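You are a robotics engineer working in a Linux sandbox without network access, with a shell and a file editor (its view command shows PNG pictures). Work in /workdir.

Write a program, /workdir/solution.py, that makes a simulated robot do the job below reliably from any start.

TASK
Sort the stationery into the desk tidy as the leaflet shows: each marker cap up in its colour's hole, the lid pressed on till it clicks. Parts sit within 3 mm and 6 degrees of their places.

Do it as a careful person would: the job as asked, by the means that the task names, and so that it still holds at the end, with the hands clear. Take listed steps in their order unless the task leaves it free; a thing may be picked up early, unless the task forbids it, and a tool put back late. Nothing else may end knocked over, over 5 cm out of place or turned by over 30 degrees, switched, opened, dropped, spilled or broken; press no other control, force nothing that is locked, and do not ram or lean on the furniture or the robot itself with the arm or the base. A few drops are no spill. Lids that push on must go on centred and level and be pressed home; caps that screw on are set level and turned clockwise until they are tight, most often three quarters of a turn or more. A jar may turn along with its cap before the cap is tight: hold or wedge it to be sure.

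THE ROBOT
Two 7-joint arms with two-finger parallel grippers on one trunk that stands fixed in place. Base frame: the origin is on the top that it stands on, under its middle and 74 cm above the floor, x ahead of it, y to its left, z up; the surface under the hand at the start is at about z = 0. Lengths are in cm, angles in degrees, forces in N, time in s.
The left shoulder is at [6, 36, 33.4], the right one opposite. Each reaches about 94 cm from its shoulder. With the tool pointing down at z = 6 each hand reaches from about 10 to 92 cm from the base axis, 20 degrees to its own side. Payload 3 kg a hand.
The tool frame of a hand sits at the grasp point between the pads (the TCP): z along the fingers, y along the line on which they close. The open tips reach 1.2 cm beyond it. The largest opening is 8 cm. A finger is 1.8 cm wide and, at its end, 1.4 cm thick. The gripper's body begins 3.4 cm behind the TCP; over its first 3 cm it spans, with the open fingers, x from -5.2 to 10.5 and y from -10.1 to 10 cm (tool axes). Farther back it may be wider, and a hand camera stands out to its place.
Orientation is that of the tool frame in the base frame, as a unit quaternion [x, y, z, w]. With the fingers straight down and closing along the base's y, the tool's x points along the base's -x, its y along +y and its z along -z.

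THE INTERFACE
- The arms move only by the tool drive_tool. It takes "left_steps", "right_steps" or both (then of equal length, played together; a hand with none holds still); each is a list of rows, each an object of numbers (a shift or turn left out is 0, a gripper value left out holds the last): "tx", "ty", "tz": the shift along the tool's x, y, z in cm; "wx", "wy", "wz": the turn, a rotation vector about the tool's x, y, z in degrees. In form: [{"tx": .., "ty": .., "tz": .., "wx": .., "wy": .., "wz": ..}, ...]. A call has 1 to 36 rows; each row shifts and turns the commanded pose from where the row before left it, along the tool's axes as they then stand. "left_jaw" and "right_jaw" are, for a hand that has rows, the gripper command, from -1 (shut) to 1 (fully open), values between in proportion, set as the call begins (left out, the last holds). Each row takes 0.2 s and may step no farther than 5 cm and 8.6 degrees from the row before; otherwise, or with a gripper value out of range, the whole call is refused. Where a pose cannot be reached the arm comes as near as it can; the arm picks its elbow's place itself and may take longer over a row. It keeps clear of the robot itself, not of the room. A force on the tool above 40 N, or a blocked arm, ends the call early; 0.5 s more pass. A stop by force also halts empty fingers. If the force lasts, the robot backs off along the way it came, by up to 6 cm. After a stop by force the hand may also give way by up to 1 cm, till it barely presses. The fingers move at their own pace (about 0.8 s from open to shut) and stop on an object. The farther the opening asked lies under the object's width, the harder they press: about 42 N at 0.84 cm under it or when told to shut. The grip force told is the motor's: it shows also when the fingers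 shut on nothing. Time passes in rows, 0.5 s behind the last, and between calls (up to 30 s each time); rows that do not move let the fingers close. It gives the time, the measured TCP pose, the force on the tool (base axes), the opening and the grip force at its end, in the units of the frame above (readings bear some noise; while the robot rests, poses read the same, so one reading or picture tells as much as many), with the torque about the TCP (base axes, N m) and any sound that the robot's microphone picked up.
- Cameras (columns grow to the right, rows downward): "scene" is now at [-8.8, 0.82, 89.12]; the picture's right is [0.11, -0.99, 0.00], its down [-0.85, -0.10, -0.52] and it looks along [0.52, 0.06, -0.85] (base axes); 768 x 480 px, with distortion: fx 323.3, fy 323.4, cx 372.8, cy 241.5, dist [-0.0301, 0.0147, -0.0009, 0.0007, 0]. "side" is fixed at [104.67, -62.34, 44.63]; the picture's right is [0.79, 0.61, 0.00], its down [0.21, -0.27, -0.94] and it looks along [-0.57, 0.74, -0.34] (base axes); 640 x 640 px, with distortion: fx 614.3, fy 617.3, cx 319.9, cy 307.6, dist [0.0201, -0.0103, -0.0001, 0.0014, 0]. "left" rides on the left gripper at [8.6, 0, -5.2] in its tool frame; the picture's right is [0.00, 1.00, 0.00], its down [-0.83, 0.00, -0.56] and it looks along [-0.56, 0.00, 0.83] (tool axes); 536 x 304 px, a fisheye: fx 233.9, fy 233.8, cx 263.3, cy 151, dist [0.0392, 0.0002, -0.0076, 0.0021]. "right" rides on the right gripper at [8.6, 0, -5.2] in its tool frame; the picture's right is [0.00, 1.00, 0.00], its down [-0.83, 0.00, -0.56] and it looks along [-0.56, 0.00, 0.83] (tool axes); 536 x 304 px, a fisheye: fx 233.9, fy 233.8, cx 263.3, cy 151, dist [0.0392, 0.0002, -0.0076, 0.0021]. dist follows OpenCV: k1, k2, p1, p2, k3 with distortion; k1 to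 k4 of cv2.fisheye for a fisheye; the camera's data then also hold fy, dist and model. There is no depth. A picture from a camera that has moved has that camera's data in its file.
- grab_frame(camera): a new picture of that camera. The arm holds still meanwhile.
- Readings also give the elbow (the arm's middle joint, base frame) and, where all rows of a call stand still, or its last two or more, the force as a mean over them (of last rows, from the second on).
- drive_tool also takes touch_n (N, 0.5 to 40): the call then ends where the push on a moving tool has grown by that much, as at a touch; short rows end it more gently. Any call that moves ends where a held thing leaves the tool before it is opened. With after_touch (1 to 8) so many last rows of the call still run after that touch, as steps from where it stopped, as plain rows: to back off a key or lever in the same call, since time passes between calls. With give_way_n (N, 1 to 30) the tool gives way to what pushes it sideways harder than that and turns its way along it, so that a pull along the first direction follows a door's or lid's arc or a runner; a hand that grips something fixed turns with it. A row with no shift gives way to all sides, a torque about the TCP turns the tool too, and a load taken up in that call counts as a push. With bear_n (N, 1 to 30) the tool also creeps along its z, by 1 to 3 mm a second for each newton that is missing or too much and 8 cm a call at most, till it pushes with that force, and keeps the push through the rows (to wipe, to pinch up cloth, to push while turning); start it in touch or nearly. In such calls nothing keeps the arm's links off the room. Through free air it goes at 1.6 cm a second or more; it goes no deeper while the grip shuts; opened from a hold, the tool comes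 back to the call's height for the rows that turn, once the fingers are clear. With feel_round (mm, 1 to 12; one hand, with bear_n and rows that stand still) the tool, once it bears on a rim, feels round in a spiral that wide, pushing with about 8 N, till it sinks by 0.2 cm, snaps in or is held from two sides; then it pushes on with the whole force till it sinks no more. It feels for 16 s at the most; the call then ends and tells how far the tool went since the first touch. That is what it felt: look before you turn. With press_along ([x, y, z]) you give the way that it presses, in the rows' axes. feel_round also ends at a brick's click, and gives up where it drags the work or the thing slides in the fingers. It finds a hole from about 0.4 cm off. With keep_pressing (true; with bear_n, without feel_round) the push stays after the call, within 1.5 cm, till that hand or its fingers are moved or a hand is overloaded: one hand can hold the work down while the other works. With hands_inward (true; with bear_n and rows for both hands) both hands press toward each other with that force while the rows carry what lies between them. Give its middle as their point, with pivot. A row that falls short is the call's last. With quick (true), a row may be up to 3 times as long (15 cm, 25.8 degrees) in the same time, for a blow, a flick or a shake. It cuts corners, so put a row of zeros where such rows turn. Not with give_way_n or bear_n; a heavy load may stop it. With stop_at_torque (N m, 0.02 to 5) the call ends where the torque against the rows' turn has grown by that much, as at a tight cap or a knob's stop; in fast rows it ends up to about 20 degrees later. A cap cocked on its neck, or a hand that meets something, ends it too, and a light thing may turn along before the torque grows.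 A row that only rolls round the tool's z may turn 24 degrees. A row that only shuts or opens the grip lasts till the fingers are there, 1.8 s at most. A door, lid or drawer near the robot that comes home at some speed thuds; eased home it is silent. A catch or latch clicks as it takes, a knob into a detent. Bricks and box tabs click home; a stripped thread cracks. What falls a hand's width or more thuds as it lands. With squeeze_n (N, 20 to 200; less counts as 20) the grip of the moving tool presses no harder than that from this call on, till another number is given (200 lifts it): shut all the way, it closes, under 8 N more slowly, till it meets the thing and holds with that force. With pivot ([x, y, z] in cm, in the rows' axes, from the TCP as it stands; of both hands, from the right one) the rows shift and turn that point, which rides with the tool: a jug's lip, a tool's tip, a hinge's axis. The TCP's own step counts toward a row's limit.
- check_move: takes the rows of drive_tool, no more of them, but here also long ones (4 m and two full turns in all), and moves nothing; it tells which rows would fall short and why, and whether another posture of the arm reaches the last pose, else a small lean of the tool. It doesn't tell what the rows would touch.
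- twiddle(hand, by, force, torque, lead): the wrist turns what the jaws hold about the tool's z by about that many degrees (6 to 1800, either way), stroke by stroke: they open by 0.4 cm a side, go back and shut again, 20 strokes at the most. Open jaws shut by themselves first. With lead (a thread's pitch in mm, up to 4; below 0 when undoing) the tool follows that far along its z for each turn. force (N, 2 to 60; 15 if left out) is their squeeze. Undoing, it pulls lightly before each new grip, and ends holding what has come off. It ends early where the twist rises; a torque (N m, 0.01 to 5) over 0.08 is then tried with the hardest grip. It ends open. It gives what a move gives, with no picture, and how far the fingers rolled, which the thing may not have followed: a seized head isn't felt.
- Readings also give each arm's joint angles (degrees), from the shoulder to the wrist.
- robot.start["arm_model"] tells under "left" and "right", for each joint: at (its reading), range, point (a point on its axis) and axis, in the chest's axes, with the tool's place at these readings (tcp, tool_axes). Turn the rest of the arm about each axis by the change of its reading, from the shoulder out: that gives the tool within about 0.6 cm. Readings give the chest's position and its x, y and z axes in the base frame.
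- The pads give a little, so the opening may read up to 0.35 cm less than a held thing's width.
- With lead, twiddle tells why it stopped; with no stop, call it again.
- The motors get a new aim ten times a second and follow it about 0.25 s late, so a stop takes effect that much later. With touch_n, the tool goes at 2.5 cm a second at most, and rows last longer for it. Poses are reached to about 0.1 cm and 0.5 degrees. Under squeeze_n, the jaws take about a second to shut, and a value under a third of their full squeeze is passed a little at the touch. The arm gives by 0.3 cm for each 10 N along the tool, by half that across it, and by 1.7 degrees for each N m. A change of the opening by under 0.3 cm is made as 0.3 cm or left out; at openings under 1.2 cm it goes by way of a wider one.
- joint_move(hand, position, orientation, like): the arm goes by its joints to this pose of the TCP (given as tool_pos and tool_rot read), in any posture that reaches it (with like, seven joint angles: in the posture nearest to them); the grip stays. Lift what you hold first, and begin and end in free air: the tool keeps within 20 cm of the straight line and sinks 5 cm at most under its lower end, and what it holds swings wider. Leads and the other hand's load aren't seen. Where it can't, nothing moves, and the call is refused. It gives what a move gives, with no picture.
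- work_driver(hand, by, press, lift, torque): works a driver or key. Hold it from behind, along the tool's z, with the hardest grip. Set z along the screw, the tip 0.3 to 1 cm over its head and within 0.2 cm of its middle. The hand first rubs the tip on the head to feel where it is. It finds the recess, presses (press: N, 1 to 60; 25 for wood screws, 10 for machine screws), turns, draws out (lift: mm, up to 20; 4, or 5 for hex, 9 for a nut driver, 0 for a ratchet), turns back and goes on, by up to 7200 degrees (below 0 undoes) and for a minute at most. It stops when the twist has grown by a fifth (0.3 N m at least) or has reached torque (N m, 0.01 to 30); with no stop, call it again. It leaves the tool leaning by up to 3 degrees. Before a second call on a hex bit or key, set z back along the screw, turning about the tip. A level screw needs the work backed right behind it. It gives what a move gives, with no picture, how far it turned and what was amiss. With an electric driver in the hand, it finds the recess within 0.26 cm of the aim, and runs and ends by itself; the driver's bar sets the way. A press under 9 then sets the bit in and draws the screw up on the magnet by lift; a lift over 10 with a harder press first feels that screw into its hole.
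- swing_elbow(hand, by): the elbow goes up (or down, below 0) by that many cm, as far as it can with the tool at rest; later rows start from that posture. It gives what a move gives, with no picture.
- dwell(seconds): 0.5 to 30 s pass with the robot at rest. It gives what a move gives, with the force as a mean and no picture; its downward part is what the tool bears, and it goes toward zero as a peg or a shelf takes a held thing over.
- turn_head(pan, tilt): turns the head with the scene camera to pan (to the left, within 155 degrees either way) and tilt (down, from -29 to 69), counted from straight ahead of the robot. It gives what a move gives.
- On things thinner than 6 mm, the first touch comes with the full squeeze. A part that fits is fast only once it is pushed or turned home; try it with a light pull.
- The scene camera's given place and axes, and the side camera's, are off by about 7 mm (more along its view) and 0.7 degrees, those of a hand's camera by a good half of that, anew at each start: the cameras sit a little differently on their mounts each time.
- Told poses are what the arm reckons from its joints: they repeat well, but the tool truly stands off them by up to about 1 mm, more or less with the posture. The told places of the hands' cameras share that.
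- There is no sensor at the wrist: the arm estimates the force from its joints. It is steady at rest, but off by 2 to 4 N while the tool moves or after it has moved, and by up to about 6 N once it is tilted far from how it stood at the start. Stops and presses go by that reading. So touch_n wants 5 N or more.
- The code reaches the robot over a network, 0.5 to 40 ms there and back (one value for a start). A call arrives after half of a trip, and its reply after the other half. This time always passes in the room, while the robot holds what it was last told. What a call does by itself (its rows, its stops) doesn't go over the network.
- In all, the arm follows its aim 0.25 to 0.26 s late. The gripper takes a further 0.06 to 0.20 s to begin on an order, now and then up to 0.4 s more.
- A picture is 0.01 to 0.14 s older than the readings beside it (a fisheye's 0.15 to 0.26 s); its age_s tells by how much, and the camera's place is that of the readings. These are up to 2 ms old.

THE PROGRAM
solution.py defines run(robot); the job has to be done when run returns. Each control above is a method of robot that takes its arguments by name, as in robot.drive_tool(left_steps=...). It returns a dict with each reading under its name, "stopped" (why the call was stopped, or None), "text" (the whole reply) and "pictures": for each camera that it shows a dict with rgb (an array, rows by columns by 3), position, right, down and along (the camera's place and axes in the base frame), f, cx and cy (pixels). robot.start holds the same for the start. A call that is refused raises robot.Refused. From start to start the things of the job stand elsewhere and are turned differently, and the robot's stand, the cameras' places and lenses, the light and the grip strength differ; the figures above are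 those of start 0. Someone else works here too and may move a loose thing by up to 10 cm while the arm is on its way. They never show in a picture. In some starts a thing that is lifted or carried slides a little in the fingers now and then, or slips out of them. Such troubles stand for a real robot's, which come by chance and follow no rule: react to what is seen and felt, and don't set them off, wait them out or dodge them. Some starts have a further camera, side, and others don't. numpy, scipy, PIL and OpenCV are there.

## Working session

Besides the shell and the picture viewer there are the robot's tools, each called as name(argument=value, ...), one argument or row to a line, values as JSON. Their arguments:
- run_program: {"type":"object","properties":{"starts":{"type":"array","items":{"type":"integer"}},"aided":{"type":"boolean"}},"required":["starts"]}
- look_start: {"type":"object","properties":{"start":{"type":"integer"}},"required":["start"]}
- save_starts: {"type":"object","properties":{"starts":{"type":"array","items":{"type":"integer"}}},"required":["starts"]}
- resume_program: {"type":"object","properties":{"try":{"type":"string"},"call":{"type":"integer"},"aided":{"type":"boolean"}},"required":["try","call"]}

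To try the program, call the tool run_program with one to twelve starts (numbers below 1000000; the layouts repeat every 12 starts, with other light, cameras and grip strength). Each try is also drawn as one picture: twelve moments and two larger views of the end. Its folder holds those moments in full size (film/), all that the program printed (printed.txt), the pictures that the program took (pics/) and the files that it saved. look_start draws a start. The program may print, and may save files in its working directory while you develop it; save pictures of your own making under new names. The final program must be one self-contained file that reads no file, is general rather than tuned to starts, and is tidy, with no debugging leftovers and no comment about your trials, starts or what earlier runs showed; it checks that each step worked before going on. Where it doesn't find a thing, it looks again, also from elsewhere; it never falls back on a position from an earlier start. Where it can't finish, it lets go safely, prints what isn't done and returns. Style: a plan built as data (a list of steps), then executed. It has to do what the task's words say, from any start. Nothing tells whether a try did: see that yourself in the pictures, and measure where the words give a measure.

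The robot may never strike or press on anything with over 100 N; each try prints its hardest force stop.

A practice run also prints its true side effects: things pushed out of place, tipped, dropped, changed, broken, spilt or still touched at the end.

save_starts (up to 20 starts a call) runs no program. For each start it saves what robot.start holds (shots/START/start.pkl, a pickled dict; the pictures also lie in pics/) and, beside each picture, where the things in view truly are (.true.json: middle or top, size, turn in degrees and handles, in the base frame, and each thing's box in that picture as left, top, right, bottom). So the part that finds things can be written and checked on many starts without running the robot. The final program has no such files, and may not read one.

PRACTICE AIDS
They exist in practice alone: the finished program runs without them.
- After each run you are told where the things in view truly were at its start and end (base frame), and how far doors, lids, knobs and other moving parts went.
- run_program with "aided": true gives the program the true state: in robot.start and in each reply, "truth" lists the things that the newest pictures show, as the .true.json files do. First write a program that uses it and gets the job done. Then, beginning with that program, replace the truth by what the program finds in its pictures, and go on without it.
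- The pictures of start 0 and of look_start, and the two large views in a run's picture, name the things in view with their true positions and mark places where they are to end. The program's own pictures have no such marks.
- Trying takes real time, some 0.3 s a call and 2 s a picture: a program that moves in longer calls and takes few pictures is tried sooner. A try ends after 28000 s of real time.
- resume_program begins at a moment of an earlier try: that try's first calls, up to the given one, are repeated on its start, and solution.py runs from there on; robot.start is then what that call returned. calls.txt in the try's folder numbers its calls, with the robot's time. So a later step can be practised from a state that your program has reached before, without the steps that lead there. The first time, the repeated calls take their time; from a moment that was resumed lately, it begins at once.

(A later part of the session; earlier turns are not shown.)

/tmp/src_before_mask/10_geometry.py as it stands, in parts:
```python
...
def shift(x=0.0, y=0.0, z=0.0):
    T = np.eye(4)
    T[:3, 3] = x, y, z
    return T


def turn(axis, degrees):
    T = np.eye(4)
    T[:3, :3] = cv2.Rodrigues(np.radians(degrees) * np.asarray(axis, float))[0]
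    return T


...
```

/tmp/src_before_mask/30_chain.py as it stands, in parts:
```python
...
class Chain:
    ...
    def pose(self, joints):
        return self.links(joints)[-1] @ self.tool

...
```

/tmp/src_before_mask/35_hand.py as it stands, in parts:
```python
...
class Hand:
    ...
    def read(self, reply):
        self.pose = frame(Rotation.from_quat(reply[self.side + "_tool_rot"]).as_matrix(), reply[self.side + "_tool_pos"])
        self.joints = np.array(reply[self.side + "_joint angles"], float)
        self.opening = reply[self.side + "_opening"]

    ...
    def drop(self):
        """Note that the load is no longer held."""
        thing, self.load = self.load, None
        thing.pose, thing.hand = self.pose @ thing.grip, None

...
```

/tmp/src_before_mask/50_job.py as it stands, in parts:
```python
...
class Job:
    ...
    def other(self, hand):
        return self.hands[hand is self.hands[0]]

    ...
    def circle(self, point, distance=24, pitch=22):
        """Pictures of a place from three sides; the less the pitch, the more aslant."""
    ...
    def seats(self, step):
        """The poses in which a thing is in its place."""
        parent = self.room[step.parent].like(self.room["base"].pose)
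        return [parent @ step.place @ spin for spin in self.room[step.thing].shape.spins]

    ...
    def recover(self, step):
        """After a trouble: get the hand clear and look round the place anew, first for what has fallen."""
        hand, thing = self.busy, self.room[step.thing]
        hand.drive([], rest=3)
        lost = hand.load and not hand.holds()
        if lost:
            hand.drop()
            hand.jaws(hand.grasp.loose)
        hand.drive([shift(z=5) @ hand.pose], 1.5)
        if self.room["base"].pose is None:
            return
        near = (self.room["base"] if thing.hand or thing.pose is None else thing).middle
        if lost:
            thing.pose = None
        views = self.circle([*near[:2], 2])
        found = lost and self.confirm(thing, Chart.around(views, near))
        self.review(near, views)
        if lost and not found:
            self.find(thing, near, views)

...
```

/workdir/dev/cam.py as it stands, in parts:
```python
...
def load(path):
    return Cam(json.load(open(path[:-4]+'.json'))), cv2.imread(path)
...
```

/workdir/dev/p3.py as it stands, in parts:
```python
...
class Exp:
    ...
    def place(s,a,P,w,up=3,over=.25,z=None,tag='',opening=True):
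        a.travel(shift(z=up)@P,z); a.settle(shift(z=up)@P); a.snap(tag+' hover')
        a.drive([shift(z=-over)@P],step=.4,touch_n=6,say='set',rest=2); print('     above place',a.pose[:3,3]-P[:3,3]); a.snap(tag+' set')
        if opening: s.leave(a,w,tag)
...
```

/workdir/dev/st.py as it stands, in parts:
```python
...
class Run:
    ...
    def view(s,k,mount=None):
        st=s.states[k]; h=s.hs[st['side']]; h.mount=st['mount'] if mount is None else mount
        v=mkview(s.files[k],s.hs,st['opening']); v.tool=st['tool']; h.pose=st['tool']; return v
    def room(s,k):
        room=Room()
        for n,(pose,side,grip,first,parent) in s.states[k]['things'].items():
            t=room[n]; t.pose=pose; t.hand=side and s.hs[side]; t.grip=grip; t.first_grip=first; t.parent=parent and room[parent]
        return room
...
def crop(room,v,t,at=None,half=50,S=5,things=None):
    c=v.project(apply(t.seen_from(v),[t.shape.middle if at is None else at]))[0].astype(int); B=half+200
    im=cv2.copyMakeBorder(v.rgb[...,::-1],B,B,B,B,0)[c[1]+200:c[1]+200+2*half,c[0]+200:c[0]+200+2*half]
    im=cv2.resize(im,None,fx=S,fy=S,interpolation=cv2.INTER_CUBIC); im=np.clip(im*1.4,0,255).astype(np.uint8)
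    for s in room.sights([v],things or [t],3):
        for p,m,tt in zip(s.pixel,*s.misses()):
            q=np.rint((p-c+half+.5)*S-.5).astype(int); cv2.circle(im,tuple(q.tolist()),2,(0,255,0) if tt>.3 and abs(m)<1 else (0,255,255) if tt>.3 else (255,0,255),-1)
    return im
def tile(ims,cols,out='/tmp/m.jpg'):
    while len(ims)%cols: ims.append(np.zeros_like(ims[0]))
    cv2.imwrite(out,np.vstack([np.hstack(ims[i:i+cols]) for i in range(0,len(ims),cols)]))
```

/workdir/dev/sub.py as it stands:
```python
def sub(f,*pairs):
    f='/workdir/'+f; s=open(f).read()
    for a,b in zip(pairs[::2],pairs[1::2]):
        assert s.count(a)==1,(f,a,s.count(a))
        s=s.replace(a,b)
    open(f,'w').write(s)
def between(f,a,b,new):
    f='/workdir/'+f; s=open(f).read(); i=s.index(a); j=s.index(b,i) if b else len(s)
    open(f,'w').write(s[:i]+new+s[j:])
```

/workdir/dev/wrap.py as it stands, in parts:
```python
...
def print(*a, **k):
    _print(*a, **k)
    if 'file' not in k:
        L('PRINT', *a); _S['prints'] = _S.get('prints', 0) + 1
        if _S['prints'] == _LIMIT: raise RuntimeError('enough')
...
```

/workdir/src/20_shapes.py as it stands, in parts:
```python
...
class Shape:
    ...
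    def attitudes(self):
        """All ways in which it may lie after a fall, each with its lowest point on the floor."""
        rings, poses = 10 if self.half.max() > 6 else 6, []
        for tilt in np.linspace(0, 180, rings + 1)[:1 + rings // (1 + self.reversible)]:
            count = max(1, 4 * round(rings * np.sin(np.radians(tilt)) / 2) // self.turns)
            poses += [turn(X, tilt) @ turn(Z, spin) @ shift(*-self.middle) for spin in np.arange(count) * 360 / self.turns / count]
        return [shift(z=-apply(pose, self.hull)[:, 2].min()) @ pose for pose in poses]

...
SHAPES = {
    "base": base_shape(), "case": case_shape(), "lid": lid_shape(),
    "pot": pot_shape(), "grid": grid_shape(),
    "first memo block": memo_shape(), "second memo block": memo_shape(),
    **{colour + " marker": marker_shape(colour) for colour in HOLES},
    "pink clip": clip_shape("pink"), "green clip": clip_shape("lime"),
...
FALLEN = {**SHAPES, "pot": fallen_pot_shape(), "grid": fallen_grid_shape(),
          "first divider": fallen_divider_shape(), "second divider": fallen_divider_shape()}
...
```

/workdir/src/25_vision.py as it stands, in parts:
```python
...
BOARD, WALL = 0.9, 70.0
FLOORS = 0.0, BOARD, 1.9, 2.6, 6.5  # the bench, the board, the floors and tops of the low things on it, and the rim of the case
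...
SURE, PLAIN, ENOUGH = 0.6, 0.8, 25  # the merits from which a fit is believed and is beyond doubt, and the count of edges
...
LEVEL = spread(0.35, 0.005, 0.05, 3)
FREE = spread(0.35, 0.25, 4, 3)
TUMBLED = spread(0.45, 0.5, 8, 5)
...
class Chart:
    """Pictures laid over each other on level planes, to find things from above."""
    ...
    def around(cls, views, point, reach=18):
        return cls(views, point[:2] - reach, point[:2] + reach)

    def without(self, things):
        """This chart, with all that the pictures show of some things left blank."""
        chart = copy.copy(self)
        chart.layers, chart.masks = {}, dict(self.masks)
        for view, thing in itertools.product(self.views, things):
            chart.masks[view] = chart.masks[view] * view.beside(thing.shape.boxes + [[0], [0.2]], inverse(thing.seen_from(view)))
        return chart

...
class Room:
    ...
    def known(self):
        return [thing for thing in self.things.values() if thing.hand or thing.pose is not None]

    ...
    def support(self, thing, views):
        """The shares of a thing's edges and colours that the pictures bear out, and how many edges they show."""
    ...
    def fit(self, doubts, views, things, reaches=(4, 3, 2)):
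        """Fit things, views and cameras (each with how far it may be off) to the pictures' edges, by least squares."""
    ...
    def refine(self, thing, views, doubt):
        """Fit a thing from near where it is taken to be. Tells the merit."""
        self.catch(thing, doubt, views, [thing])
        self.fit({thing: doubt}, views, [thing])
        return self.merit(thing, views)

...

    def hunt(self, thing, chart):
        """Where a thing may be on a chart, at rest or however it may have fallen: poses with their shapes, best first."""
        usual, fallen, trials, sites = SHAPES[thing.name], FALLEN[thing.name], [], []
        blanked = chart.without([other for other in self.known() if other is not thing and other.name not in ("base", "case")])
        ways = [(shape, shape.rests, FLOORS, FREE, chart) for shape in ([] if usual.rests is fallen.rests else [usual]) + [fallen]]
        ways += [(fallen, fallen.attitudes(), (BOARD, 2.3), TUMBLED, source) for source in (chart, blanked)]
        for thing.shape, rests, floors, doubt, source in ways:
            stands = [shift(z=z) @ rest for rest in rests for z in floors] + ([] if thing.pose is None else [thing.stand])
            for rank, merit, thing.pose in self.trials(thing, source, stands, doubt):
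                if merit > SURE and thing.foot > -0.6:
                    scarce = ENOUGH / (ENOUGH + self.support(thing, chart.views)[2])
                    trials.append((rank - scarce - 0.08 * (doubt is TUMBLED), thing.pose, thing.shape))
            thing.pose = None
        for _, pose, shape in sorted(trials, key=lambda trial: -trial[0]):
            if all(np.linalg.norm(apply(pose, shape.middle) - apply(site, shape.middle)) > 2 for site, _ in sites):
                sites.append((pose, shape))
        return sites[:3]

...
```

View /tmp/m.jpg

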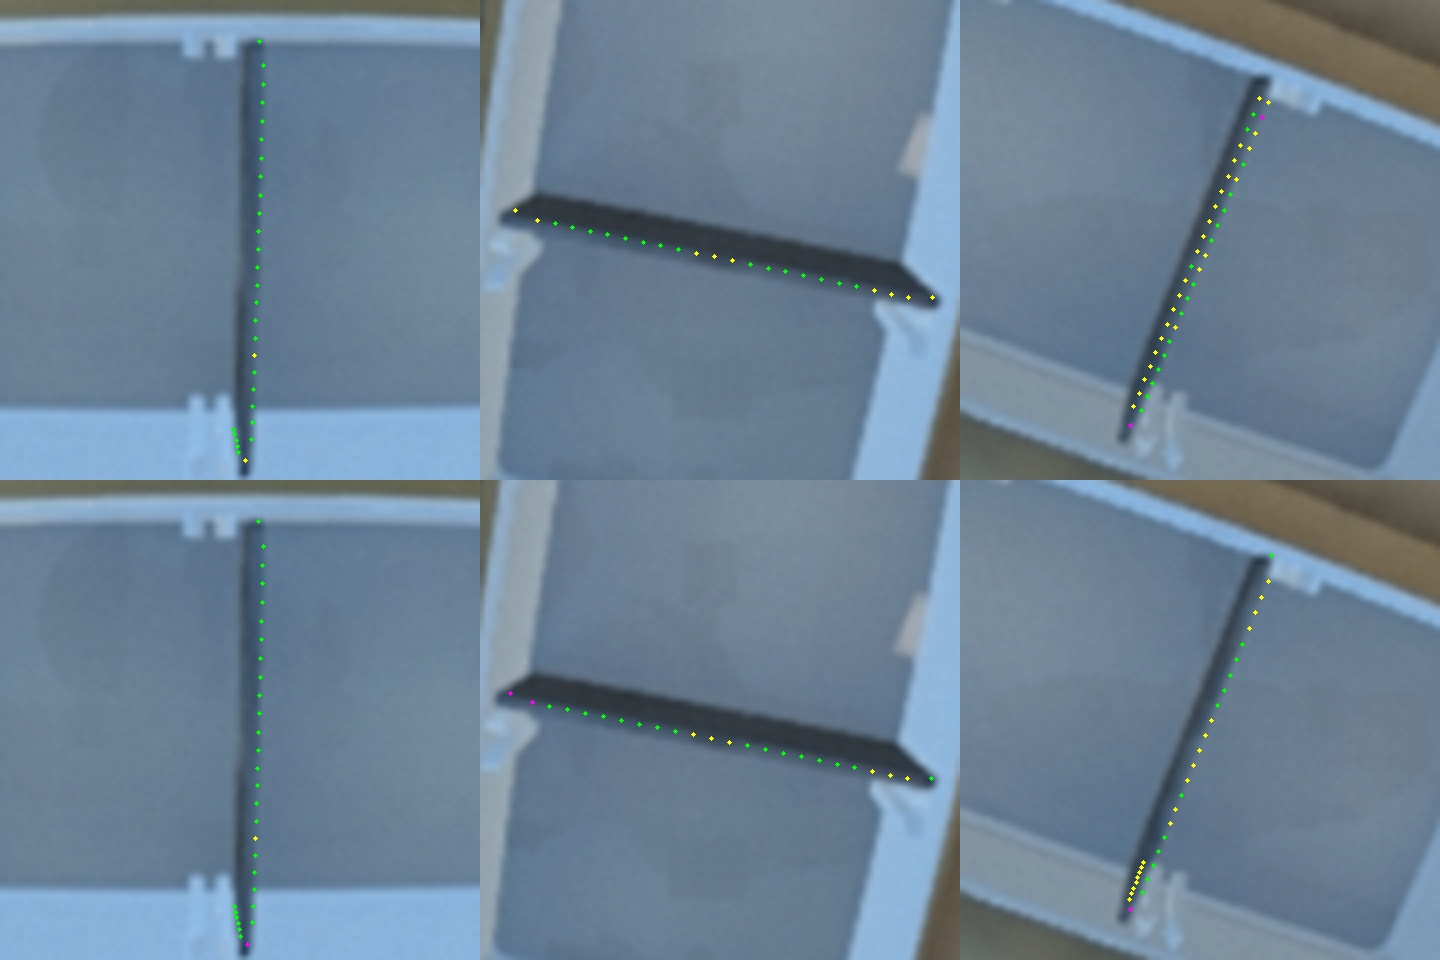

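```bash
cd /workdir && python3 - <<'E'
exec(open('dev/sub.py').read())
s=open('src/25_vision.py').read()
a=s.index('    def hunt(self'); b=s.index('        for _, pose, shape in sorted(trials')
s=s[:a]+'''    def hunt(self, thing, chart):
        """Where a thing may be on a chart, at rest or however it may have fallen: poses with their shapes, best first."""
        usual, fallen, trials, sites = SHAPES[thing.name], FALLEN[thing.name], [], []
        blanked = chart.without([other for other in self.known() if other is not thing and other.name not in ("base", "case")])
        ways = [(fallen, fallen.rests, FLOORS, FREE), (fallen, fallen.attitudes(), (BOARD, 2.3), TUMBLED)]
        if usual.rests is not fallen.rests:
            ways.insert(0, (usual, usual.rests, FLOORS, FREE))
        for source, (thing.shape, rests, floors, doubt) in itertools.product((chart, blanked), ways):
            stands = [shift(z=z) @ rest for rest in rests for z in floors] + ([] if thing.pose is None else [thing.stand])
            for rank, merit, thing.pose in self.trials(thing, source, stands, doubt):
                if merit > SURE and thing.foot > -0.6:
                    scarcity = ENOUGH / (ENOUGH + self.support(thing, chart.views)[2])
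                    trials.append((rank - scarcity - 0.08 * (doubt is TUMBLED), thing.pose, thing.shape))
            thing.pose = None
'''+s[b:]
open('src/25_vision.py','w').write(s)
E
OMP_NUM_THREADS=1 python3 dev/hb.py > /tmp/hb1.txt; grep -v 'hit 0  0\.[0-5]' /tmp/hb1.txt | cut -c1-150
```

```text
Still running in the background as job /tmp/bash_jobs.1000/a987a3023f1f (pid 10766).
```

```bash
cat /tmp/bash_jobs.1000/a987a3023f1f/stdout; cd /workdir; cat dev/drop.py; cat dev/build.py
```

```text
021_start163 second divider k71 [56.7 -0.3  1.8] hit 1  22.6/0.94/188 0.1/0.92/150 8.3/0.62/158  16s
022_start164 pot k17 [ 44.7 -16.4   4.7] hit 0  0.9/0.65/238  14s
022_start164 blue marker k67 [45.   1.6  9.1] hit -    20s
022_start166 first divider k149 [46.4 14.   4.3] hit -  16.0/0.76/141 13.7/0.73/165 16.4/0.75/134  22s
022_start167 pot k17 [50.6 -0.1  6.5] hit 0  1.0/0.71/220 3.3/0.68/181  20s
023_start161 pot k17 [ 45.1 -15.6   4.7] hit 0  1.2/0.62/252  20s
023_start170 pot k17 [ 45.5 -10.5   4.7] hit -  1.5/0.69/244 2.7/0.65/189  14s
024_start188 first divider k109 [ 48.  -22.9   3.4] hit 0  1.0/0.86/134 2.9/0.95/186 13.8/0.71/140  14s
{0: 77, 1: 1, 2: 0, '-': 3}


# ======================================================================== practice: let each thing fall once, on purpose
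_LIMIT = 200
_WHICH = None; _STAGES = None; ROUNDS = 2; ATTEMPTS = 3
#SETTINGS
_dropped = set(); _drive = Hand.drive; _travel = Job.travel; _dice = None
def _dropping_travel(s, hand, goal):
    global _dice
    name = hand.load and hand.load.name
    if not name or name in _dropped or (_WHICH and not any(w in name for w in _WHICH)): return _travel(s, hand, goal)
    _dice = _dice or np.random.default_rng(int(abs(s.robot.start['left_tool_pos'][0] * 1000 + s.robot.start['right_tool_pos'][1] * 77 + s.robot.start['pictures']['left']['rgb'].sum())))
    _dropped.add(name); poses, joints = s.route(hand, goal)
    way, at = [], hand.pose
    for p in poses:
        n = max(1, int(np.ceil(gap(at, p)[0] / 2.5))); way += [blend(at, p, (k + 1) / n) for k in range(n)]; at = p
    length = np.cumsum([gap(a, b)[0] for a, b in zip([hand.pose] + way, way)])
    k = min(int(np.searchsorted(length, _dice.uniform(0, 24))), len(way) - 1)
    if k: hand.drive(way[:k], 3.0, rest=0)
    L(' DROP', name, k, len(way), hand.pose[:3, 3])
    hand.drive(way[k:k + 2], 3.0, rest=3, opening=min(8, hand.grasp.width + 2.5))
    hand.jaws(0)
    raise Trouble('dropped on purpose')
Job.travel = _dropping_travel
def _run_all(s):
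    for stage in _STAGES or range(1, 10):
        if not s.complete(stage):
            L(' FAILED', [st.thing for st in PLAN if st.stage == stage and st not in s.done])
            if stage in (1, 2, 4): break
    s.finish(); print('left', [st.thing for st in PLAN if st not in s.done and st.stage in (_STAGES or range(10))])
Job.run = _run_all
_print0 = _print
_print = lambda *a, **k: _print0(*a, **k) if 'file' in k or a[0] == 'left' or 'Traceback' in str(a[0]) or 'File' in str(a[0]) else None
import glob,sys
parts=[open(f).read().strip('\n') for f in sorted(glob.glob('/workdir/src/*.py'))]
s=parts[0]+'\n\n'+'\n\n\n'.join(parts[1:])+'\n'
if 'dev' in sys.argv: s+=open('/workdir/dev/wrap.py').read()
for a in sys.argv[1:]:
    if a.endswith('.py'): s+=open(a).read()
for a in sys.argv[1:]:
    if '=' in a: s=s.replace('#SETTINGS',a)
compile(s,'solution.py','exec'); open('/workdir/solution.py','w').write(s); print(len(s.split('\n')),'lines')
```

```bash
cd /workdir && cat > dev/t51.py <<'E'
exec(open('/workdir/dev/st.py').read())
for run,k,name,near,true in pickle.load(open('/tmp/hb.pkl','rb')):
    if (run[-3:],k) not in (('166',149),): continue
    r=Run(run); room=r.room(k); t=room[name]; vs=[r.view(j) for j in (k-2,k-1,k)]; t.pose=None; t.parent=None
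    ch=Chart.around(vs,near); bl=ch.without([o for o in room.known() if o.name not in ('base','case')])
    t.shape=F=SHAPES[name]
    for rank,m,t.pose in room.trials(t,bl,[shift(z=z)@F.rests[0] for z in FLOORS],FREE):
        print(round(rank,2),t.middle,t.pose[:3,0],t.pose[:3,1],np.round(room.support(t,vs),2))
    t.pose=shift(46.5,13.25,2.3)@turn(Z,90); room.refine(t,vs,FREE); print(t.middle,t.pose[:3,0],t.pose[:3,1],np.round(room.support(t,vs),2))
    t.pose=shift(46.4,14,2.3)@turn(Z,89); room.fit({t:LEVEL},vs,[t]); print(t.middle,t.pose[:3,0],t.pose[:3,1],np.round(room.support(t,vs),2))
    tile([crop(room,v,t,half=60,S=4) for v in vs],3)
E
OMP_NUM_THREADS=1 python3 dev/t51.py
```

```text
1.12 [46.24 13.88  3.49] [ 0.01  1.   -0.03] [-1.    0.01 -0.01] [  0.63   0.62 156.  ]
1.01 [40.58 20.78  2.73] [ 1.   -0.   -0.07] [0.   1.   0.01] [  0.55   0.56 132.  ]
0.85 [41.42 20.95  4.61] [ 1.   -0.   -0.07] [0.   1.   0.01] [  0.57   0.37 117.  ]
1.08 [46.29 14.07  4.37] [ 0.05  1.   -0.  ] [-1.    0.05  0.09] [  0.6    0.63 156.  ]
0.88 [51.29  9.86  4.5 ] [0.99 0.02 0.14] [-0.02  1.    0.04] [  0.43   0.54 134.  ]
0.76 [42.11 17.38  9.56] [ 1.   -0.01 -0.01] [0.01 1.   0.06] [  0.34   0.48 128.  ]
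0.83 [41.45 19.68  4.6 ] [ 1.   -0.   -0.05] [0. 1. 0.] [  0.56   0.37 133.  ]
0.76 [42.04 14.39  8.38] [ 1.    0.05 -0.08] [-0.05  1.    0.02] [  0.35   0.46 143.  ]
[46.84 13.87  3.92] [ 0.02  1.   -0.06] [-1.    0.02 -0.  ] [  0.59   0.58 140.  ]
[46.37 14.    4.25] [ 0.02  1.   -0.  ] [-1.    0.02  0.  ] [  0.58   0.6  156.  ]
```

```bash
cd /workdir && python3 - <<'E'
exec(open('dev/sub.py').read())
sub('src/50_job.py','''        if lost:
            thing.pose = None
        views = self.circle([*near[:2], 2])''','''        if lost:
            thing.pose = self.seats(step)[0]
        views = self.circle([*near[:2], 2])''',
'''"""After a trouble: get the hand clear and look round the place anew, first for what has fallen."""''',
'''"""After a trouble: get the hand clear and look round anew, first for what has fallen, which may be in its place."""''')
sub('dev/drop.py','_WHICH = None;','_END = False; _WHICH = None;',
'''    k = min(int(np.searchsorted(length, _dice.uniform(0, 24))), len(way) - 1)
''','''    k = min(int(np.searchsorted(length, length[-1] - _dice.uniform(2, 16) if _END else _dice.uniform(0, 24))), len(way) - 1)
''')
E
python3 dev/build.py dev dev/drop.py "_WHICH=['divider']; _STAGES=(4,5); _END=True"; cat dev/dr.py
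```

```text
1960 lines
import sys,re,glob
for pat in sys.argv[1:]:
  for f in sorted(glob.glob('/workdir/runs/%s*/log.txt'%pat)):
    out=[]
    for l in open(f):
        w=l.split()
        if len(w)<3: continue
        if w[2]=='=====': out.append('\n  '+''.join(x[:3] for x in w[3:5])+'@'+w[0])
        elif w[2]=='DROP': out.append('DROP z%s;'%re.findall(r'(-?[\d.]+)\s*\]',l)[-1])
        elif w[2]=='lower': out.append('ok' if w[3]=='True' else 'X')
        elif w[2]=='seated' and 'False' in l: m=re.search(r'False (\d) \[\s*([\d.]+)',l); out.append('S:%s'%m.group(2))
        elif w[2]=='PRINT' and not any(x in l for x in ('not in its','Everything','purpose','left [')): out.append('!%s(%s)'%(w[0],l.split(': ',1)[-1][:28].strip()))
        elif w[2]=='handed': out.append('OVER')
        elif w[2]=='slid': out.append('SLID')
        elif w[2]=='confirm':
            if 'False' in l: out.append('lost')
            else:
                m=re.search(r'TRUE d\[([^\]]*)\].*tilt(\d+)',l)
                out.append('f%s'%(('%.1f/%s'%(sum(float(x)**2 for x in m.group(1).split())**.5,m.group(2))) if m else '?'))
        elif w[2]=='FAILED': out.append('FAILED')
        elif 'Traceback' in l: out.append('CRASH')
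    print(f.split('/')[-2],re.sub(r'\n  \S+ ok (?=\n)','',' '.join(out)))
```

run_program(
  starts=[211,212,213,214,215,216,217,218],
  aided=true,
)

```text
start 211: the program ran to its end; ended at 939 s after 488 calls; force stops 0; side effects: none; picture: runs/027_start211/film.png
truly, at the start (base frame, cm): bamboo base middle [45.0, 15.3, 1.8], turned -103.0 degrees; mesh pot middle [42.5, -8.2, 5.4], turned 98.0 degrees; marker grid middle [54.5, -8.7, 3.1], turned 170.0 degrees; red flipchart marker middle [62.8, -1.9, 1.7], turned 96.0 degrees; black flipchart marker middle [62.7, 4.3, 1.7], turned -94.0 degrees; green flipchart marker middle [62.6, 10.1, 1.7], turned 83.0 degrees; blue flipchart marker middle [62.6, 15.8, 1.7], turned 94.0 degrees; frosted case middle [46.0, 41.8, 3.2], turned -178.0 degrees; divider middle [48.0, -21.7, 3.4], turned 90.0 degrees; memo block middle [67.7, 23.6, 1.8], turned -3.0 degrees; divider middle [48.0, -17.7, 3.4], turned 90.0 degrees; memo block middle [69.2, 34.1, 1.8], turned -172.0 degrees; big pink clip middle [65.0, -11.2, 1.4], turned 160.0 degrees; big green clip middle [64.5, 44.8, 1.4], turned 25.0 degrees; frosted lid middle [46.0, 55.0, 2.3], turned 180.0 degrees; stationery board middle [52.5, 17.8, 0.5], turned 90.0 degrees
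truly, at the end (base frame, cm): bamboo base middle [45.3, 15.1, 1.8], turned -102.0 degrees; mesh pot middle [42.5, -8.2, 5.4], turned 98.0 degrees; marker grid middle [54.5, -8.7, 3.1], turned 171.0 degrees; red flipchart marker middle [62.8, -1.9, 1.7], turned 96.0 degrees; black flipchart marker middle [62.7, 4.3, 1.7], turned -94.0 degrees; green flipchart marker middle [62.6, 10.1, 1.7], turned 83.0 degrees; blue flipchart marker middle [62.6, 15.8, 1.7], turned 94.0 degrees; frosted case middle [44.2, 10.0, 4.2], turned 78.0 degrees; divider middle [45.1, 13.7, 4.3], turned -102.0 degrees; memo block middle [67.7, 23.6, 1.8], turned -3.0 degrees; divider middle [48.7, -11.9, 1.0], turned 0.0 degrees; memo block middle [69.2, 34.1, 1.8], turned -172.0 degrees; big pink clip middle [65.0, -11.2, 1.4], turned 160.0 degrees; big green clip middle [64.5, 44.8, 1.4], turned 25.0 degrees; frosted lid middle [46.0, 55.0, 2.3], turned 180.0 degrees; slotted block middle [48.0, -19.7, 1.7], turned 90.0 degrees
left ['second divider']

start 212: the program ran to its end; ended at 1566 s after 838 calls; force stops 0; side effects: none; picture: runs/027_start212/film.png
truly, at the start (base frame, cm): bamboo base middle [46.5, 11.8, 1.8], turned 90.0 degrees; mesh pot middle [42.5, -13.2, 5.4], turned 98.0 degrees; marker grid middle [54.5, -13.7, 3.1], turned 170.0 degrees; red flipchart marker middle [62.8, -6.9, 1.7], turned 96.0 degrees; black flipchart marker middle [62.7, -0.6, 1.7], turned -94.0 degrees; green flipchart marker middle [62.6, 5.1, 1.7], turned 83.0 degrees; blue flipchart marker middle [62.6, 10.9, 1.7], turned 94.0 degrees; frosted case middle [46.0, 36.8, 3.2], turned -178.0 degrees; divider middle [48.0, -26.7, 3.4], turned 90.0 degrees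; memo block middle [68.1, 19.0, 1.8], turned -7.0 degrees; divider middle [48.0, -22.7, 3.4], turned 90.0 degrees; memo block middle [59.8, 24.0, 1.8], turned -163.0 degrees; big pink clip middle [65.0, -16.2, 1.4], turned 160.0 degrees; big green clip middle [64.5, 39.9, 1.4], turned 25.0 degrees; frosted lid middle [36.0, 50.5, 2.3], turned 179.0 degrees; stationery board middle [52.5, 12.8, 0.5], turned 90.0 degrees
truly, at the end (base frame, cm): bamboo base middle [46.6, 11.7, 1.8], turned 90.0 degrees; mesh pot middle [42.5, -13.2, 5.4], turned 98.0 degrees; marker grid middle [54.5, -13.7, 3.1], turned 170.0 degrees; red flipchart marker middle [62.8, -6.9, 1.7], turned 96.0 degrees; black flipchart marker middle [62.7, -4.4, 1.8], turned 89.0 degrees; green flipchart marker middle [62.7, 5.5, 1.7], turned 79.0 degrees; blue flipchart marker middle [62.6, 10.9, 1.7], turned 94.0 degrees; frosted case middle [46.6, 16.8, 4.2], turned 90.0 degrees; divider middle [46.6, 22.9, 3.5], turned 53.0 degrees; memo block middle [68.1, 19.0, 1.8], turned -7.0 degrees; divider middle [56.0, 3.2, 2.0], turned 180.0 degrees; memo block middle [59.8, 24.0, 1.8], turned -163.0 degrees; big pink clip middle [65.0, -16.2, 1.4], turned 160.0 degrees; big green clip middle [64.5, 39.9, 1.4], turned 25.0 degrees; frosted lid middle [36.0, 50.5, 2.3], turned 179.0 degrees; slotted block middle [48.0, -24.7, 1.7], turned 90.0 degrees
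left ['first divider', 'second divider']

start 213: the program ran to its end; ended at 1555 s after 745 calls; force stops 1, the hardest at 40 N; side effects: none; picture: runs/027_start213/film.png
truly, at the start (base frame, cm): bamboo base middle [46.5, 11.8, 1.8], turned 90.0 degrees; mesh pot middle [37.1, -14.5, 5.4], turned 21.0 degrees; marker grid middle [54.5, -13.7, 3.1], turned 170.0 degrees; red flipchart marker middle [62.8, -6.9, 1.7], turned 96.0 degrees; black flipchart marker middle [62.7, -0.7, 1.7], turned -94.0 degrees; green flipchart marker middle [62.6, 5.1, 1.7], turned 83.0 degrees; blue flipchart marker middle [62.6, 10.8, 1.7], turned 94.0 degrees; frosted case middle [46.0, 36.8, 3.2], turned -178.0 degrees; divider middle [48.0, -26.7, 3.4], turned 90.0 degrees; memo block middle [56.8, 26.4, 1.8], turned -177.0 degrees; divider middle [48.0, -22.7, 3.4], turned 90.0 degrees; memo block middle [69.5, 27.6, 1.8], turned 166.0 degrees; big pink clip middle [65.0, -16.2, 1.4], turned 160.0 degrees; big green clip middle [64.5, 39.8, 1.4], turned 25.0 degrees; frosted lid middle [46.0, 50.0, 2.3], turned 180.0 degrees; slotted block middle [48.0, -24.7, 1.7], turned 90.0 degrees
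truly, at the end (base frame, cm): bamboo base middle [46.7, 11.9, 1.8], turned 89.0 degrees; mesh pot middle [37.1, -14.5, 5.4], turned 21.0 degrees; marker grid middle [54.5, -13.7, 3.1], turned 170.0 degrees; red flipchart marker middle [62.8, -6.9, 1.8], turned 96.0 degrees; black flipchart marker middle [62.7, -0.7, 1.8], turned -94.0 degrees; green flipchart marker middle [62.6, 5.1, 1.8], turned 83.0 degrees; blue flipchart marker middle [62.6, 10.8, 1.8], turned 94.0 degrees; frosted case middle [46.9, 17.2, 4.2], turned 89.0 degrees; divider middle [47.3, 17.6, 2.4], turned -66.0 degrees; memo block middle [56.8, 26.4, 1.8], turned -177.0 degrees; divider middle [48.4, 15.7, 2.7], turned -148.0 degrees; memo block middle [69.5, 27.6, 1.8], turned 166.0 degrees; big pink clip middle [65.0, -16.2, 1.4], turned 160.0 degrees; big green clip middle [64.5, 39.9, 1.4], turned 25.0 degrees; frosted lid middle [46.0, 50.0, 2.3], turned 180.0 degrees; slotted block middle [48.0, -24.7, 1.7], turned 90.0 degrees
left ['first divider', 'second divider']

start 214: the program ran to its end; ended at 2322 s after 1219 calls; force stops 1, the hardest at 41 N; side effects: none; picture: runs/027_start214/film.png
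truly, at the start (base frame, cm): bamboo base middle [46.5, 11.8, 1.8], turned 90.0 degrees; mesh pot middle [33.4, -16.0, 5.3], turned 157.0 degrees; marker grid middle [54.5, -13.7, 3.1], turned 170.0 degrees; red flipchart marker middle [62.8, -6.9, 1.7], turned 96.0 degrees; black flipchart marker middle [62.7, -0.7, 1.7], turned -94.0 degrees; green flipchart marker middle [62.6, 5.1, 1.7], turned 83.0 degrees; blue flipchart marker middle [62.6, 10.8, 1.7], turned 94.0 degrees; frosted case middle [46.0, 36.8, 3.2], turned -178.0 degrees; divider middle [48.0, -26.7, 3.4], turned 90.0 degrees; memo block middle [63.5, 18.8, 1.8], turned 81.0 degrees; divider middle [48.0, -22.7, 3.4], turned 90.0 degrees; memo block middle [66.5, 28.1, 1.8], turned 76.0 degrees; big pink clip middle [65.0, -16.2, 1.4], turned 160.0 degrees; big green clip middle [64.5, 39.8, 1.4], turned 25.0 degrees; frosted lid middle [46.0, 50.0, 2.3], turned -180.0 degrees; slotted block middle [48.0, -24.7, 1.7], turned 90.0 degrees
truly, at the end (base frame, cm): bamboo base middle [47.3, 13.2, 1.8], turned 86.0 degrees; mesh pot middle [33.4, -16.0, 5.3], turned 157.0 degrees; marker grid middle [54.5, -13.7, 3.1], turned 170.0 degrees; red flipchart marker middle [62.8, -6.9, 1.7], turned 96.0 degrees; black flipchart marker middle [62.8, -0.7, 1.7], turned -94.0 degrees; green flipchart marker middle [62.6, 5.1, 1.7], turned 83.0 degrees; blue flipchart marker middle [62.6, 10.8, 1.7], turned 94.0 degrees; frosted case middle [47.7, 18.4, 4.2], turned 86.0 degrees; divider middle [47.3, 15.6, 2.4], turned -16.0 degrees; memo block middle [63.5, 18.8, 1.8], turned 81.0 degrees; divider middle [47.6, 17.0, 4.1], turned 154.0 degrees; memo block middle [66.5, 28.1, 1.8], turned 76.0 degrees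; big pink clip middle [65.0, -16.2, 1.4], turned 160.0 degrees; big green clip middle [64.5, 39.9, 1.4], turned 25.0 degrees; frosted lid middle [46.0, 50.0, 2.3], turned 180.0 degrees; slotted block middle [48.0, -24.8, 1.7], turned 90.0 degrees
left ['first divider', 'second divider']

start 215: the program ran to its end; ended at 1838 s after 949 calls; force stops 0; side effects: none; picture: runs/027_start215/film.png
truly, at the start (base frame, cm): bamboo base middle [41.5, 11.8, 1.8], turned 90.0 degrees; mesh pot middle [35.1, -12.1, 5.4], turned -59.0 degrees; marker grid middle [49.5, -13.7, 3.1], turned 170.0 degrees; red flipchart marker middle [57.8, -6.9, 1.7], turned 96.0 degrees; black flipchart marker middle [57.7, -0.6, 1.7], turned -94.0 degrees; green flipchart marker middle [57.6, 5.1, 1.7], turned 83.0 degrees; blue flipchart marker middle [57.6, 10.9, 1.7], turned 94.0 degrees; frosted case middle [41.0, 36.8, 3.2], turned -178.0 degrees; divider middle [43.0, -26.7, 3.4], turned 90.0 degrees; memo block middle [58.5, 18.8, 1.8], turned 81.0 degrees; divider middle [43.0, -22.7, 3.4], turned 90.0 degrees; memo block middle [63.4, 29.2, 1.8], turned -107.0 degrees; big pink clip middle [60.0, -16.2, 1.4], turned 160.0 degrees; big green clip middle [59.5, 39.9, 1.4], turned 25.0 degrees; frosted lid middle [41.0, 50.0, 2.3], turned -180.0 degrees; slotted block middle [43.0, -24.7, 1.7], turned 90.0 degrees
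truly, at the end (base frame, cm): bamboo base middle [41.6, 11.8, 1.8], turned 90.0 degrees; mesh pot middle [35.1, -12.1, 5.4], turned -59.0 degrees; marker grid middle [49.5, -13.7, 3.1], turned 170.0 degrees; red flipchart marker middle [57.8, -6.9, 1.7], turned 96.0 degrees; black flipchart marker middle [57.7, -0.6, 1.7], turned -94.0 degrees; green flipchart marker middle [57.6, 5.1, 1.7], turned 83.0 degrees; blue flipchart marker middle [57.6, 11.0, 1.7], turned 93.0 degrees; frosted case middle [41.7, 16.9, 4.2], turned 90.0 degrees; divider middle [41.7, 13.2, 4.3], turned -90.0 degrees; memo block middle [58.5, 18.8, 1.8], turned 81.0 degrees; divider middle [53.8, 3.9, 2.7], turned 118.0 degrees; memo block middle [63.4, 29.2, 1.8], turned -107.0 degrees; big pink clip middle [60.0, -16.2, 1.4], turned 160.0 degrees; big green clip middle [59.5, 39.9, 1.4], turned 25.0 degrees; frosted lid middle [41.0, 50.0, 2.3], turned -180.0 degrees; slotted block middle [43.0, -24.7, 1.7], turned 90.0 degrees
left ['second divider']

start 216: the program ran to its end; ended at 1723 s after 860 calls; force stops 0; side effects: none; picture: runs/027_start216/film.png
truly, at the start (base frame, cm): bamboo base middle [41.5, 11.8, 1.8], turned 90.0 degrees; mesh pot middle [32.1, -22.6, 5.4], turned 176.0 degrees; marker grid middle [49.5, -13.7, 3.1], turned 170.0 degrees; red flipchart marker middle [57.8, -6.9, 1.7], turned 96.0 degrees; black flipchart marker middle [57.7, -0.6, 1.7], turned -94.0 degrees; green flipchart marker middle [57.6, 5.1, 1.7], turned 83.0 degrees; blue flipchart marker middle [57.6, 10.9, 1.7], turned 94.0 degrees; frosted case middle [41.0, 36.8, 3.2], turned -178.0 degrees; divider middle [43.0, -26.7, 3.4], turned 90.0 degrees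; memo block middle [58.5, 18.8, 1.8], turned 81.0 degrees; divider middle [43.0, -22.7, 3.4], turned 90.0 degrees; memo block middle [59.5, 28.3, 1.8], turned 104.0 degrees; big pink clip middle [60.0, -16.2, 1.4], turned 160.0 degrees; big green clip middle [59.5, 39.9, 1.4], turned 25.0 degrees; frosted lid middle [41.0, 50.0, 2.3], turned -180.0 degrees; slotted block middle [43.0, -24.7, 1.7], turned 90.0 degrees
truly, at the end (base frame, cm): bamboo base middle [41.7, 11.6, 1.8], turned 90.0 degrees; mesh pot middle [32.1, -22.6, 5.4], turned 176.0 degrees; marker grid middle [49.5, -13.7, 3.1], turned 170.0 degrees; red flipchart marker middle [57.8, -6.9, 1.8], turned 96.0 degrees; black flipchart marker middle [57.7, -0.7, 1.8], turned -94.0 degrees; green flipchart marker middle [57.6, 5.1, 1.8], turned 83.0 degrees; blue flipchart marker middle [57.6, 10.8, 1.8], turned 94.0 degrees; frosted case middle [41.7, 16.8, 4.2], turned 90.0 degrees; divider middle [41.8, 10.6, 3.6], turned -125.0 degrees; memo block middle [58.5, 18.8, 1.8], turned 81.0 degrees; divider middle [41.7, 17.9, 2.4], turned 36.0 degrees; memo block middle [59.5, 28.3, 1.8], turned 104.0 degrees; big pink clip middle [60.0, -16.3, 1.4], turned 160.0 degrees; big green clip middle [59.5, 39.8, 1.4], turned 25.0 degrees; frosted lid middle [41.0, 50.0, 2.3], turned -180.0 degrees; slotted block middle [43.1, -24.8, 1.7], turned 90.0 degrees
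left ['first divider', 'second divider']

start 217: the program ran to its end; ended at 1100 s after 519 calls; force stops 0; side effects: none; picture: runs/027_start217/film.png
truly, at the start (base frame, cm): bamboo base middle [46.5, 11.8, 1.8], turned 90.0 degrees; mesh pot middle [41.5, -11.7, 5.4], turned 86.0 degrees; marker grid middle [54.5, -13.7, 3.1], turned 170.0 degrees; red flipchart marker middle [62.8, -6.9, 1.7], turned 96.0 degrees; black flipchart marker middle [62.7, -0.6, 1.7], turned -94.0 degrees; green flipchart marker middle [62.6, 5.1, 1.7], turned 83.0 degrees; blue flipchart marker middle [62.6, 10.9, 1.7], turned 94.0 degrees; frosted case middle [46.0, 36.8, 3.2], turned -178.0 degrees; divider middle [48.0, -26.7, 3.4], turned 90.0 degrees; memo block middle [63.5, 18.8, 1.8], turned 81.0 degrees; divider middle [48.0, -22.7, 3.4], turned 90.0 degrees; memo block middle [63.6, 29.3, 1.8], turned 145.0 degrees; big pink clip middle [65.0, -16.2, 1.4], turned 160.0 degrees; big green clip middle [64.5, 39.9, 1.4], turned 25.0 degrees; frosted lid middle [46.0, 50.0, 2.3], turned -180.0 degrees; slotted block middle [48.0, -24.7, 1.7], turned 90.0 degrees
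truly, at the end (base frame, cm): bamboo base middle [46.6, 11.6, 1.8], turned 90.0 degrees; mesh pot middle [41.5, -11.7, 5.4], turned 86.0 degrees; marker grid middle [54.5, -13.7, 3.1], turned 170.0 degrees; red flipchart marker middle [62.8, -6.9, 1.8], turned 96.0 degrees; black flipchart marker middle [62.7, -0.6, 1.7], turned -94.0 degrees; green flipchart marker middle [62.6, 5.1, 1.8], turned 83.0 degrees; blue flipchart marker middle [62.6, 11.3, 1.7], turned 93.0 degrees; frosted case middle [46.6, 16.8, 4.2], turned 90.0 degrees; divider middle [46.6, 13.0, 4.3], turned 90.0 degrees; memo block middle [63.5, 18.8, 1.8], turned 81.0 degrees; divider middle [46.7, 20.5, 4.3], turned 90.0 degrees; memo block middle [63.6, 29.3, 1.8], turned 145.0 degrees; big pink clip middle [65.0, -16.2, 1.4], turned 160.0 degrees; big green clip middle [64.5, 39.9, 1.4], turned 25.0 degrees; frosted lid middle [46.0, 50.0, 2.3], turned -180.0 degrees; slotted block middle [48.0, -24.7, 1.7], turned 90.0 degrees
left []

start 218: the program ran to its end; ended at 1758 s after 828 calls; force stops 0; side effects: none; picture: runs/027_start218/film.png
truly, at the start (base frame, cm): bamboo base middle [46.5, 16.8, 1.8], turned 90.0 degrees; mesh pot middle [42.5, -8.2, 5.4], turned 98.0 degrees; marker grid middle [54.5, -8.7, 3.1], turned 170.0 degrees; red flipchart marker middle [62.8, -1.9, 1.7], turned 96.0 degrees; black flipchart marker middle [62.7, 4.3, 1.7], turned -94.0 degrees; green flipchart marker middle [62.6, 10.1, 1.7], turned 83.0 degrees; blue flipchart marker middle [62.6, 15.8, 1.7], turned 94.0 degrees; frosted case middle [46.0, 41.8, 3.2], turned -178.0 degrees; divider middle [48.0, -21.7, 3.4], turned 90.0 degrees; memo block middle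 [60.8, 21.7, 1.8], turned 96.0 degrees; divider middle [48.0, -17.7, 3.4], turned 90.0 degrees; memo block middle [67.3, 34.1, 1.8], turned -134.0 degrees; big pink clip middle [65.0, -11.2, 1.4], turned 160.0 degrees; big green clip middle [64.5, 44.8, 1.4], turned 25.0 degrees; frosted lid middle [46.0, 55.0, 2.3], turned 180.0 degrees; stationery board middle [52.5, 17.8, 0.5], turned 90.0 degrees
truly, at the end (base frame, cm): bamboo base middle [48.0, 16.7, 1.8], turned 93.0 degrees; mesh pot middle [42.5, -8.2, 5.4], turned 98.0 degrees; marker grid middle [54.5, -8.7, 3.1], turned 170.0 degrees; red flipchart marker middle [62.8, -1.9, 1.8], turned 96.0 degrees; black flipchart marker middle [62.8, 4.4, 1.8], turned -94.0 degrees; green flipchart marker middle [62.6, 10.2, 1.7], turned 83.0 degrees; blue flipchart marker middle [62.6, 15.8, 1.7], turned 95.0 degrees; frosted case middle [47.7, 21.8, 4.2], turned 93.0 degrees; divider middle [48.2, 14.3, 2.4], turned 38.0 degrees; memo block middle [60.8, 21.8, 1.8], turned 96.0 degrees; divider middle [58.7, 14.2, 2.7], turned 116.0 degrees; memo block middle [67.3, 34.1, 1.8], turned -134.0 degrees; big pink clip middle [65.0, -11.2, 1.4], turned 160.0 degrees; big green clip middle [64.5, 44.9, 1.4], turned 25.0 degrees; frosted lid middle [46.0, 55.0, 2.3], turned 180.0 degrees; slotted block middle [48.0, -19.6, 1.7], turned 90.0 degrees
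left ['first divider', 'second divider']
```

```bash
cd /workdir && python3 dev/dr.py 027 | cut -c1-900
```

```text
027_start211 
  firdiv@128 DROP z15.31; f0.1/83 OVER ok 
  secdiv@261 DROP z17.38; f0.1/90 !367(there is no way to take the) !393(there is no way to take the) 
  secdiv@407 !419(there is no way to take the) !445(there is no way to take the) !471(there is no way to take the) FAILED
027_start212 
  firdiv@123 DROP z17.45; lost lost lost !347(the first divider isn't to b) lost !462(the first divider isn't to b) 
  secdiv@476 DROP z15.04; f0.1/56 !543(there is no way to take the) !569(there is no way to take the) 
  firdiv@583 f1.2/56 !691(there is no way to take the) !717(there is no way to take the) !743(there is no way to take the) 
  secdiv@757 !769(there is no way to take the) !795(there is no way to take the) !821(there is no way to take the) FAILED
027_start213 
  firdiv@121 DROP z15.01; f0.4/90 f0.4/90 SLID f0.4/90 SLID 
  secdiv@279 DROP z15.31; f0.1/92 f0.2/92 SLID f0.2/91 SLID 
  firdiv@457 !480(stopped in row 4 (left hand)) f0.2/92 SLID f0.1/90 SLID 
  secdiv@629 f0.2/90 SLID !702(there is no way to take the) !728(there is no way to take the) FAILED
027_start214 
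  cas@0 f0.0/0 ok 
  firdiv@167 DROP z15.41; f0.2/90 OVER !293(the first divider doesn't si) X X X X X X X !464(the first divider doesn't go) X X X X X X X !604(the first divider doesn't go) 
  secdiv@604 DROP z15.22; f0.3/90 !682(stopped in row 2 (left hand)) f0.3/87 f0.2/89 SLID 
  firdiv@759 f0.2/90 SLID !848(there is no way to take the) !874(there is no way to take the) 
  secdiv@888 lost lost !1070(the second divider isn't to) f0.2/90 !1176(there is no way to take the) !1202(there is no way to take the) FAILED
027_start215 
  firdiv@121 DROP z15.44; f0.1/90 OVER ok 
  secdiv@254 DROP z15.27; lost lost lost !475(the second divider isn't to) lost !589(the second divider isn't to) 
  secdiv@606 lost !702(the second divider isn't to) lost !817(the second divider isn't to) lost !929(the second divider isn't to) FAILED
027_start216 
  firdiv@119 DROP z15.22; f0.1/90 OVER !246(the first divider doesn't si) X X X X !364(stopped in row 2 (left hand)) f0.4/145 
  secdiv@392 f0.1/0 DROP z15.5; f0.2/90 f0.2/90 SLID f0.1/90 SLID 
  firdiv@601 f0.4/90 SLID !663(there is no way to take the) !689(there is no way to take the) 
  secdiv@703 f0.1/90 SLID f0.1/90 SLID f0.2/90 SLID FAILED
027_start217 
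  firdiv@121 DROP z15.38; f0.1/88 OVER !244(the first divider doesn't si) ok 
  secdiv@327 DROP z15.26; f0.3/90 f0.3/90 OVER ok
027_start218 
  cas@0 f0.1/0 ok 
  firdiv@170 DROP z15.13; f0.1/90 f0.0/90 SLID f0.1/90 SLID 
  secdiv@336 DROP z17.6; f0.1/90 f0.1/90 SLID f0.1/90 SLID 
  firdiv@517 f0.1/90 SLID f0.0/90 SLID f0.0/90 SLID 
  secdiv@672 f0.3/90 SLID f0.3/90 SLID f0.1/90 SLID FAILED
```

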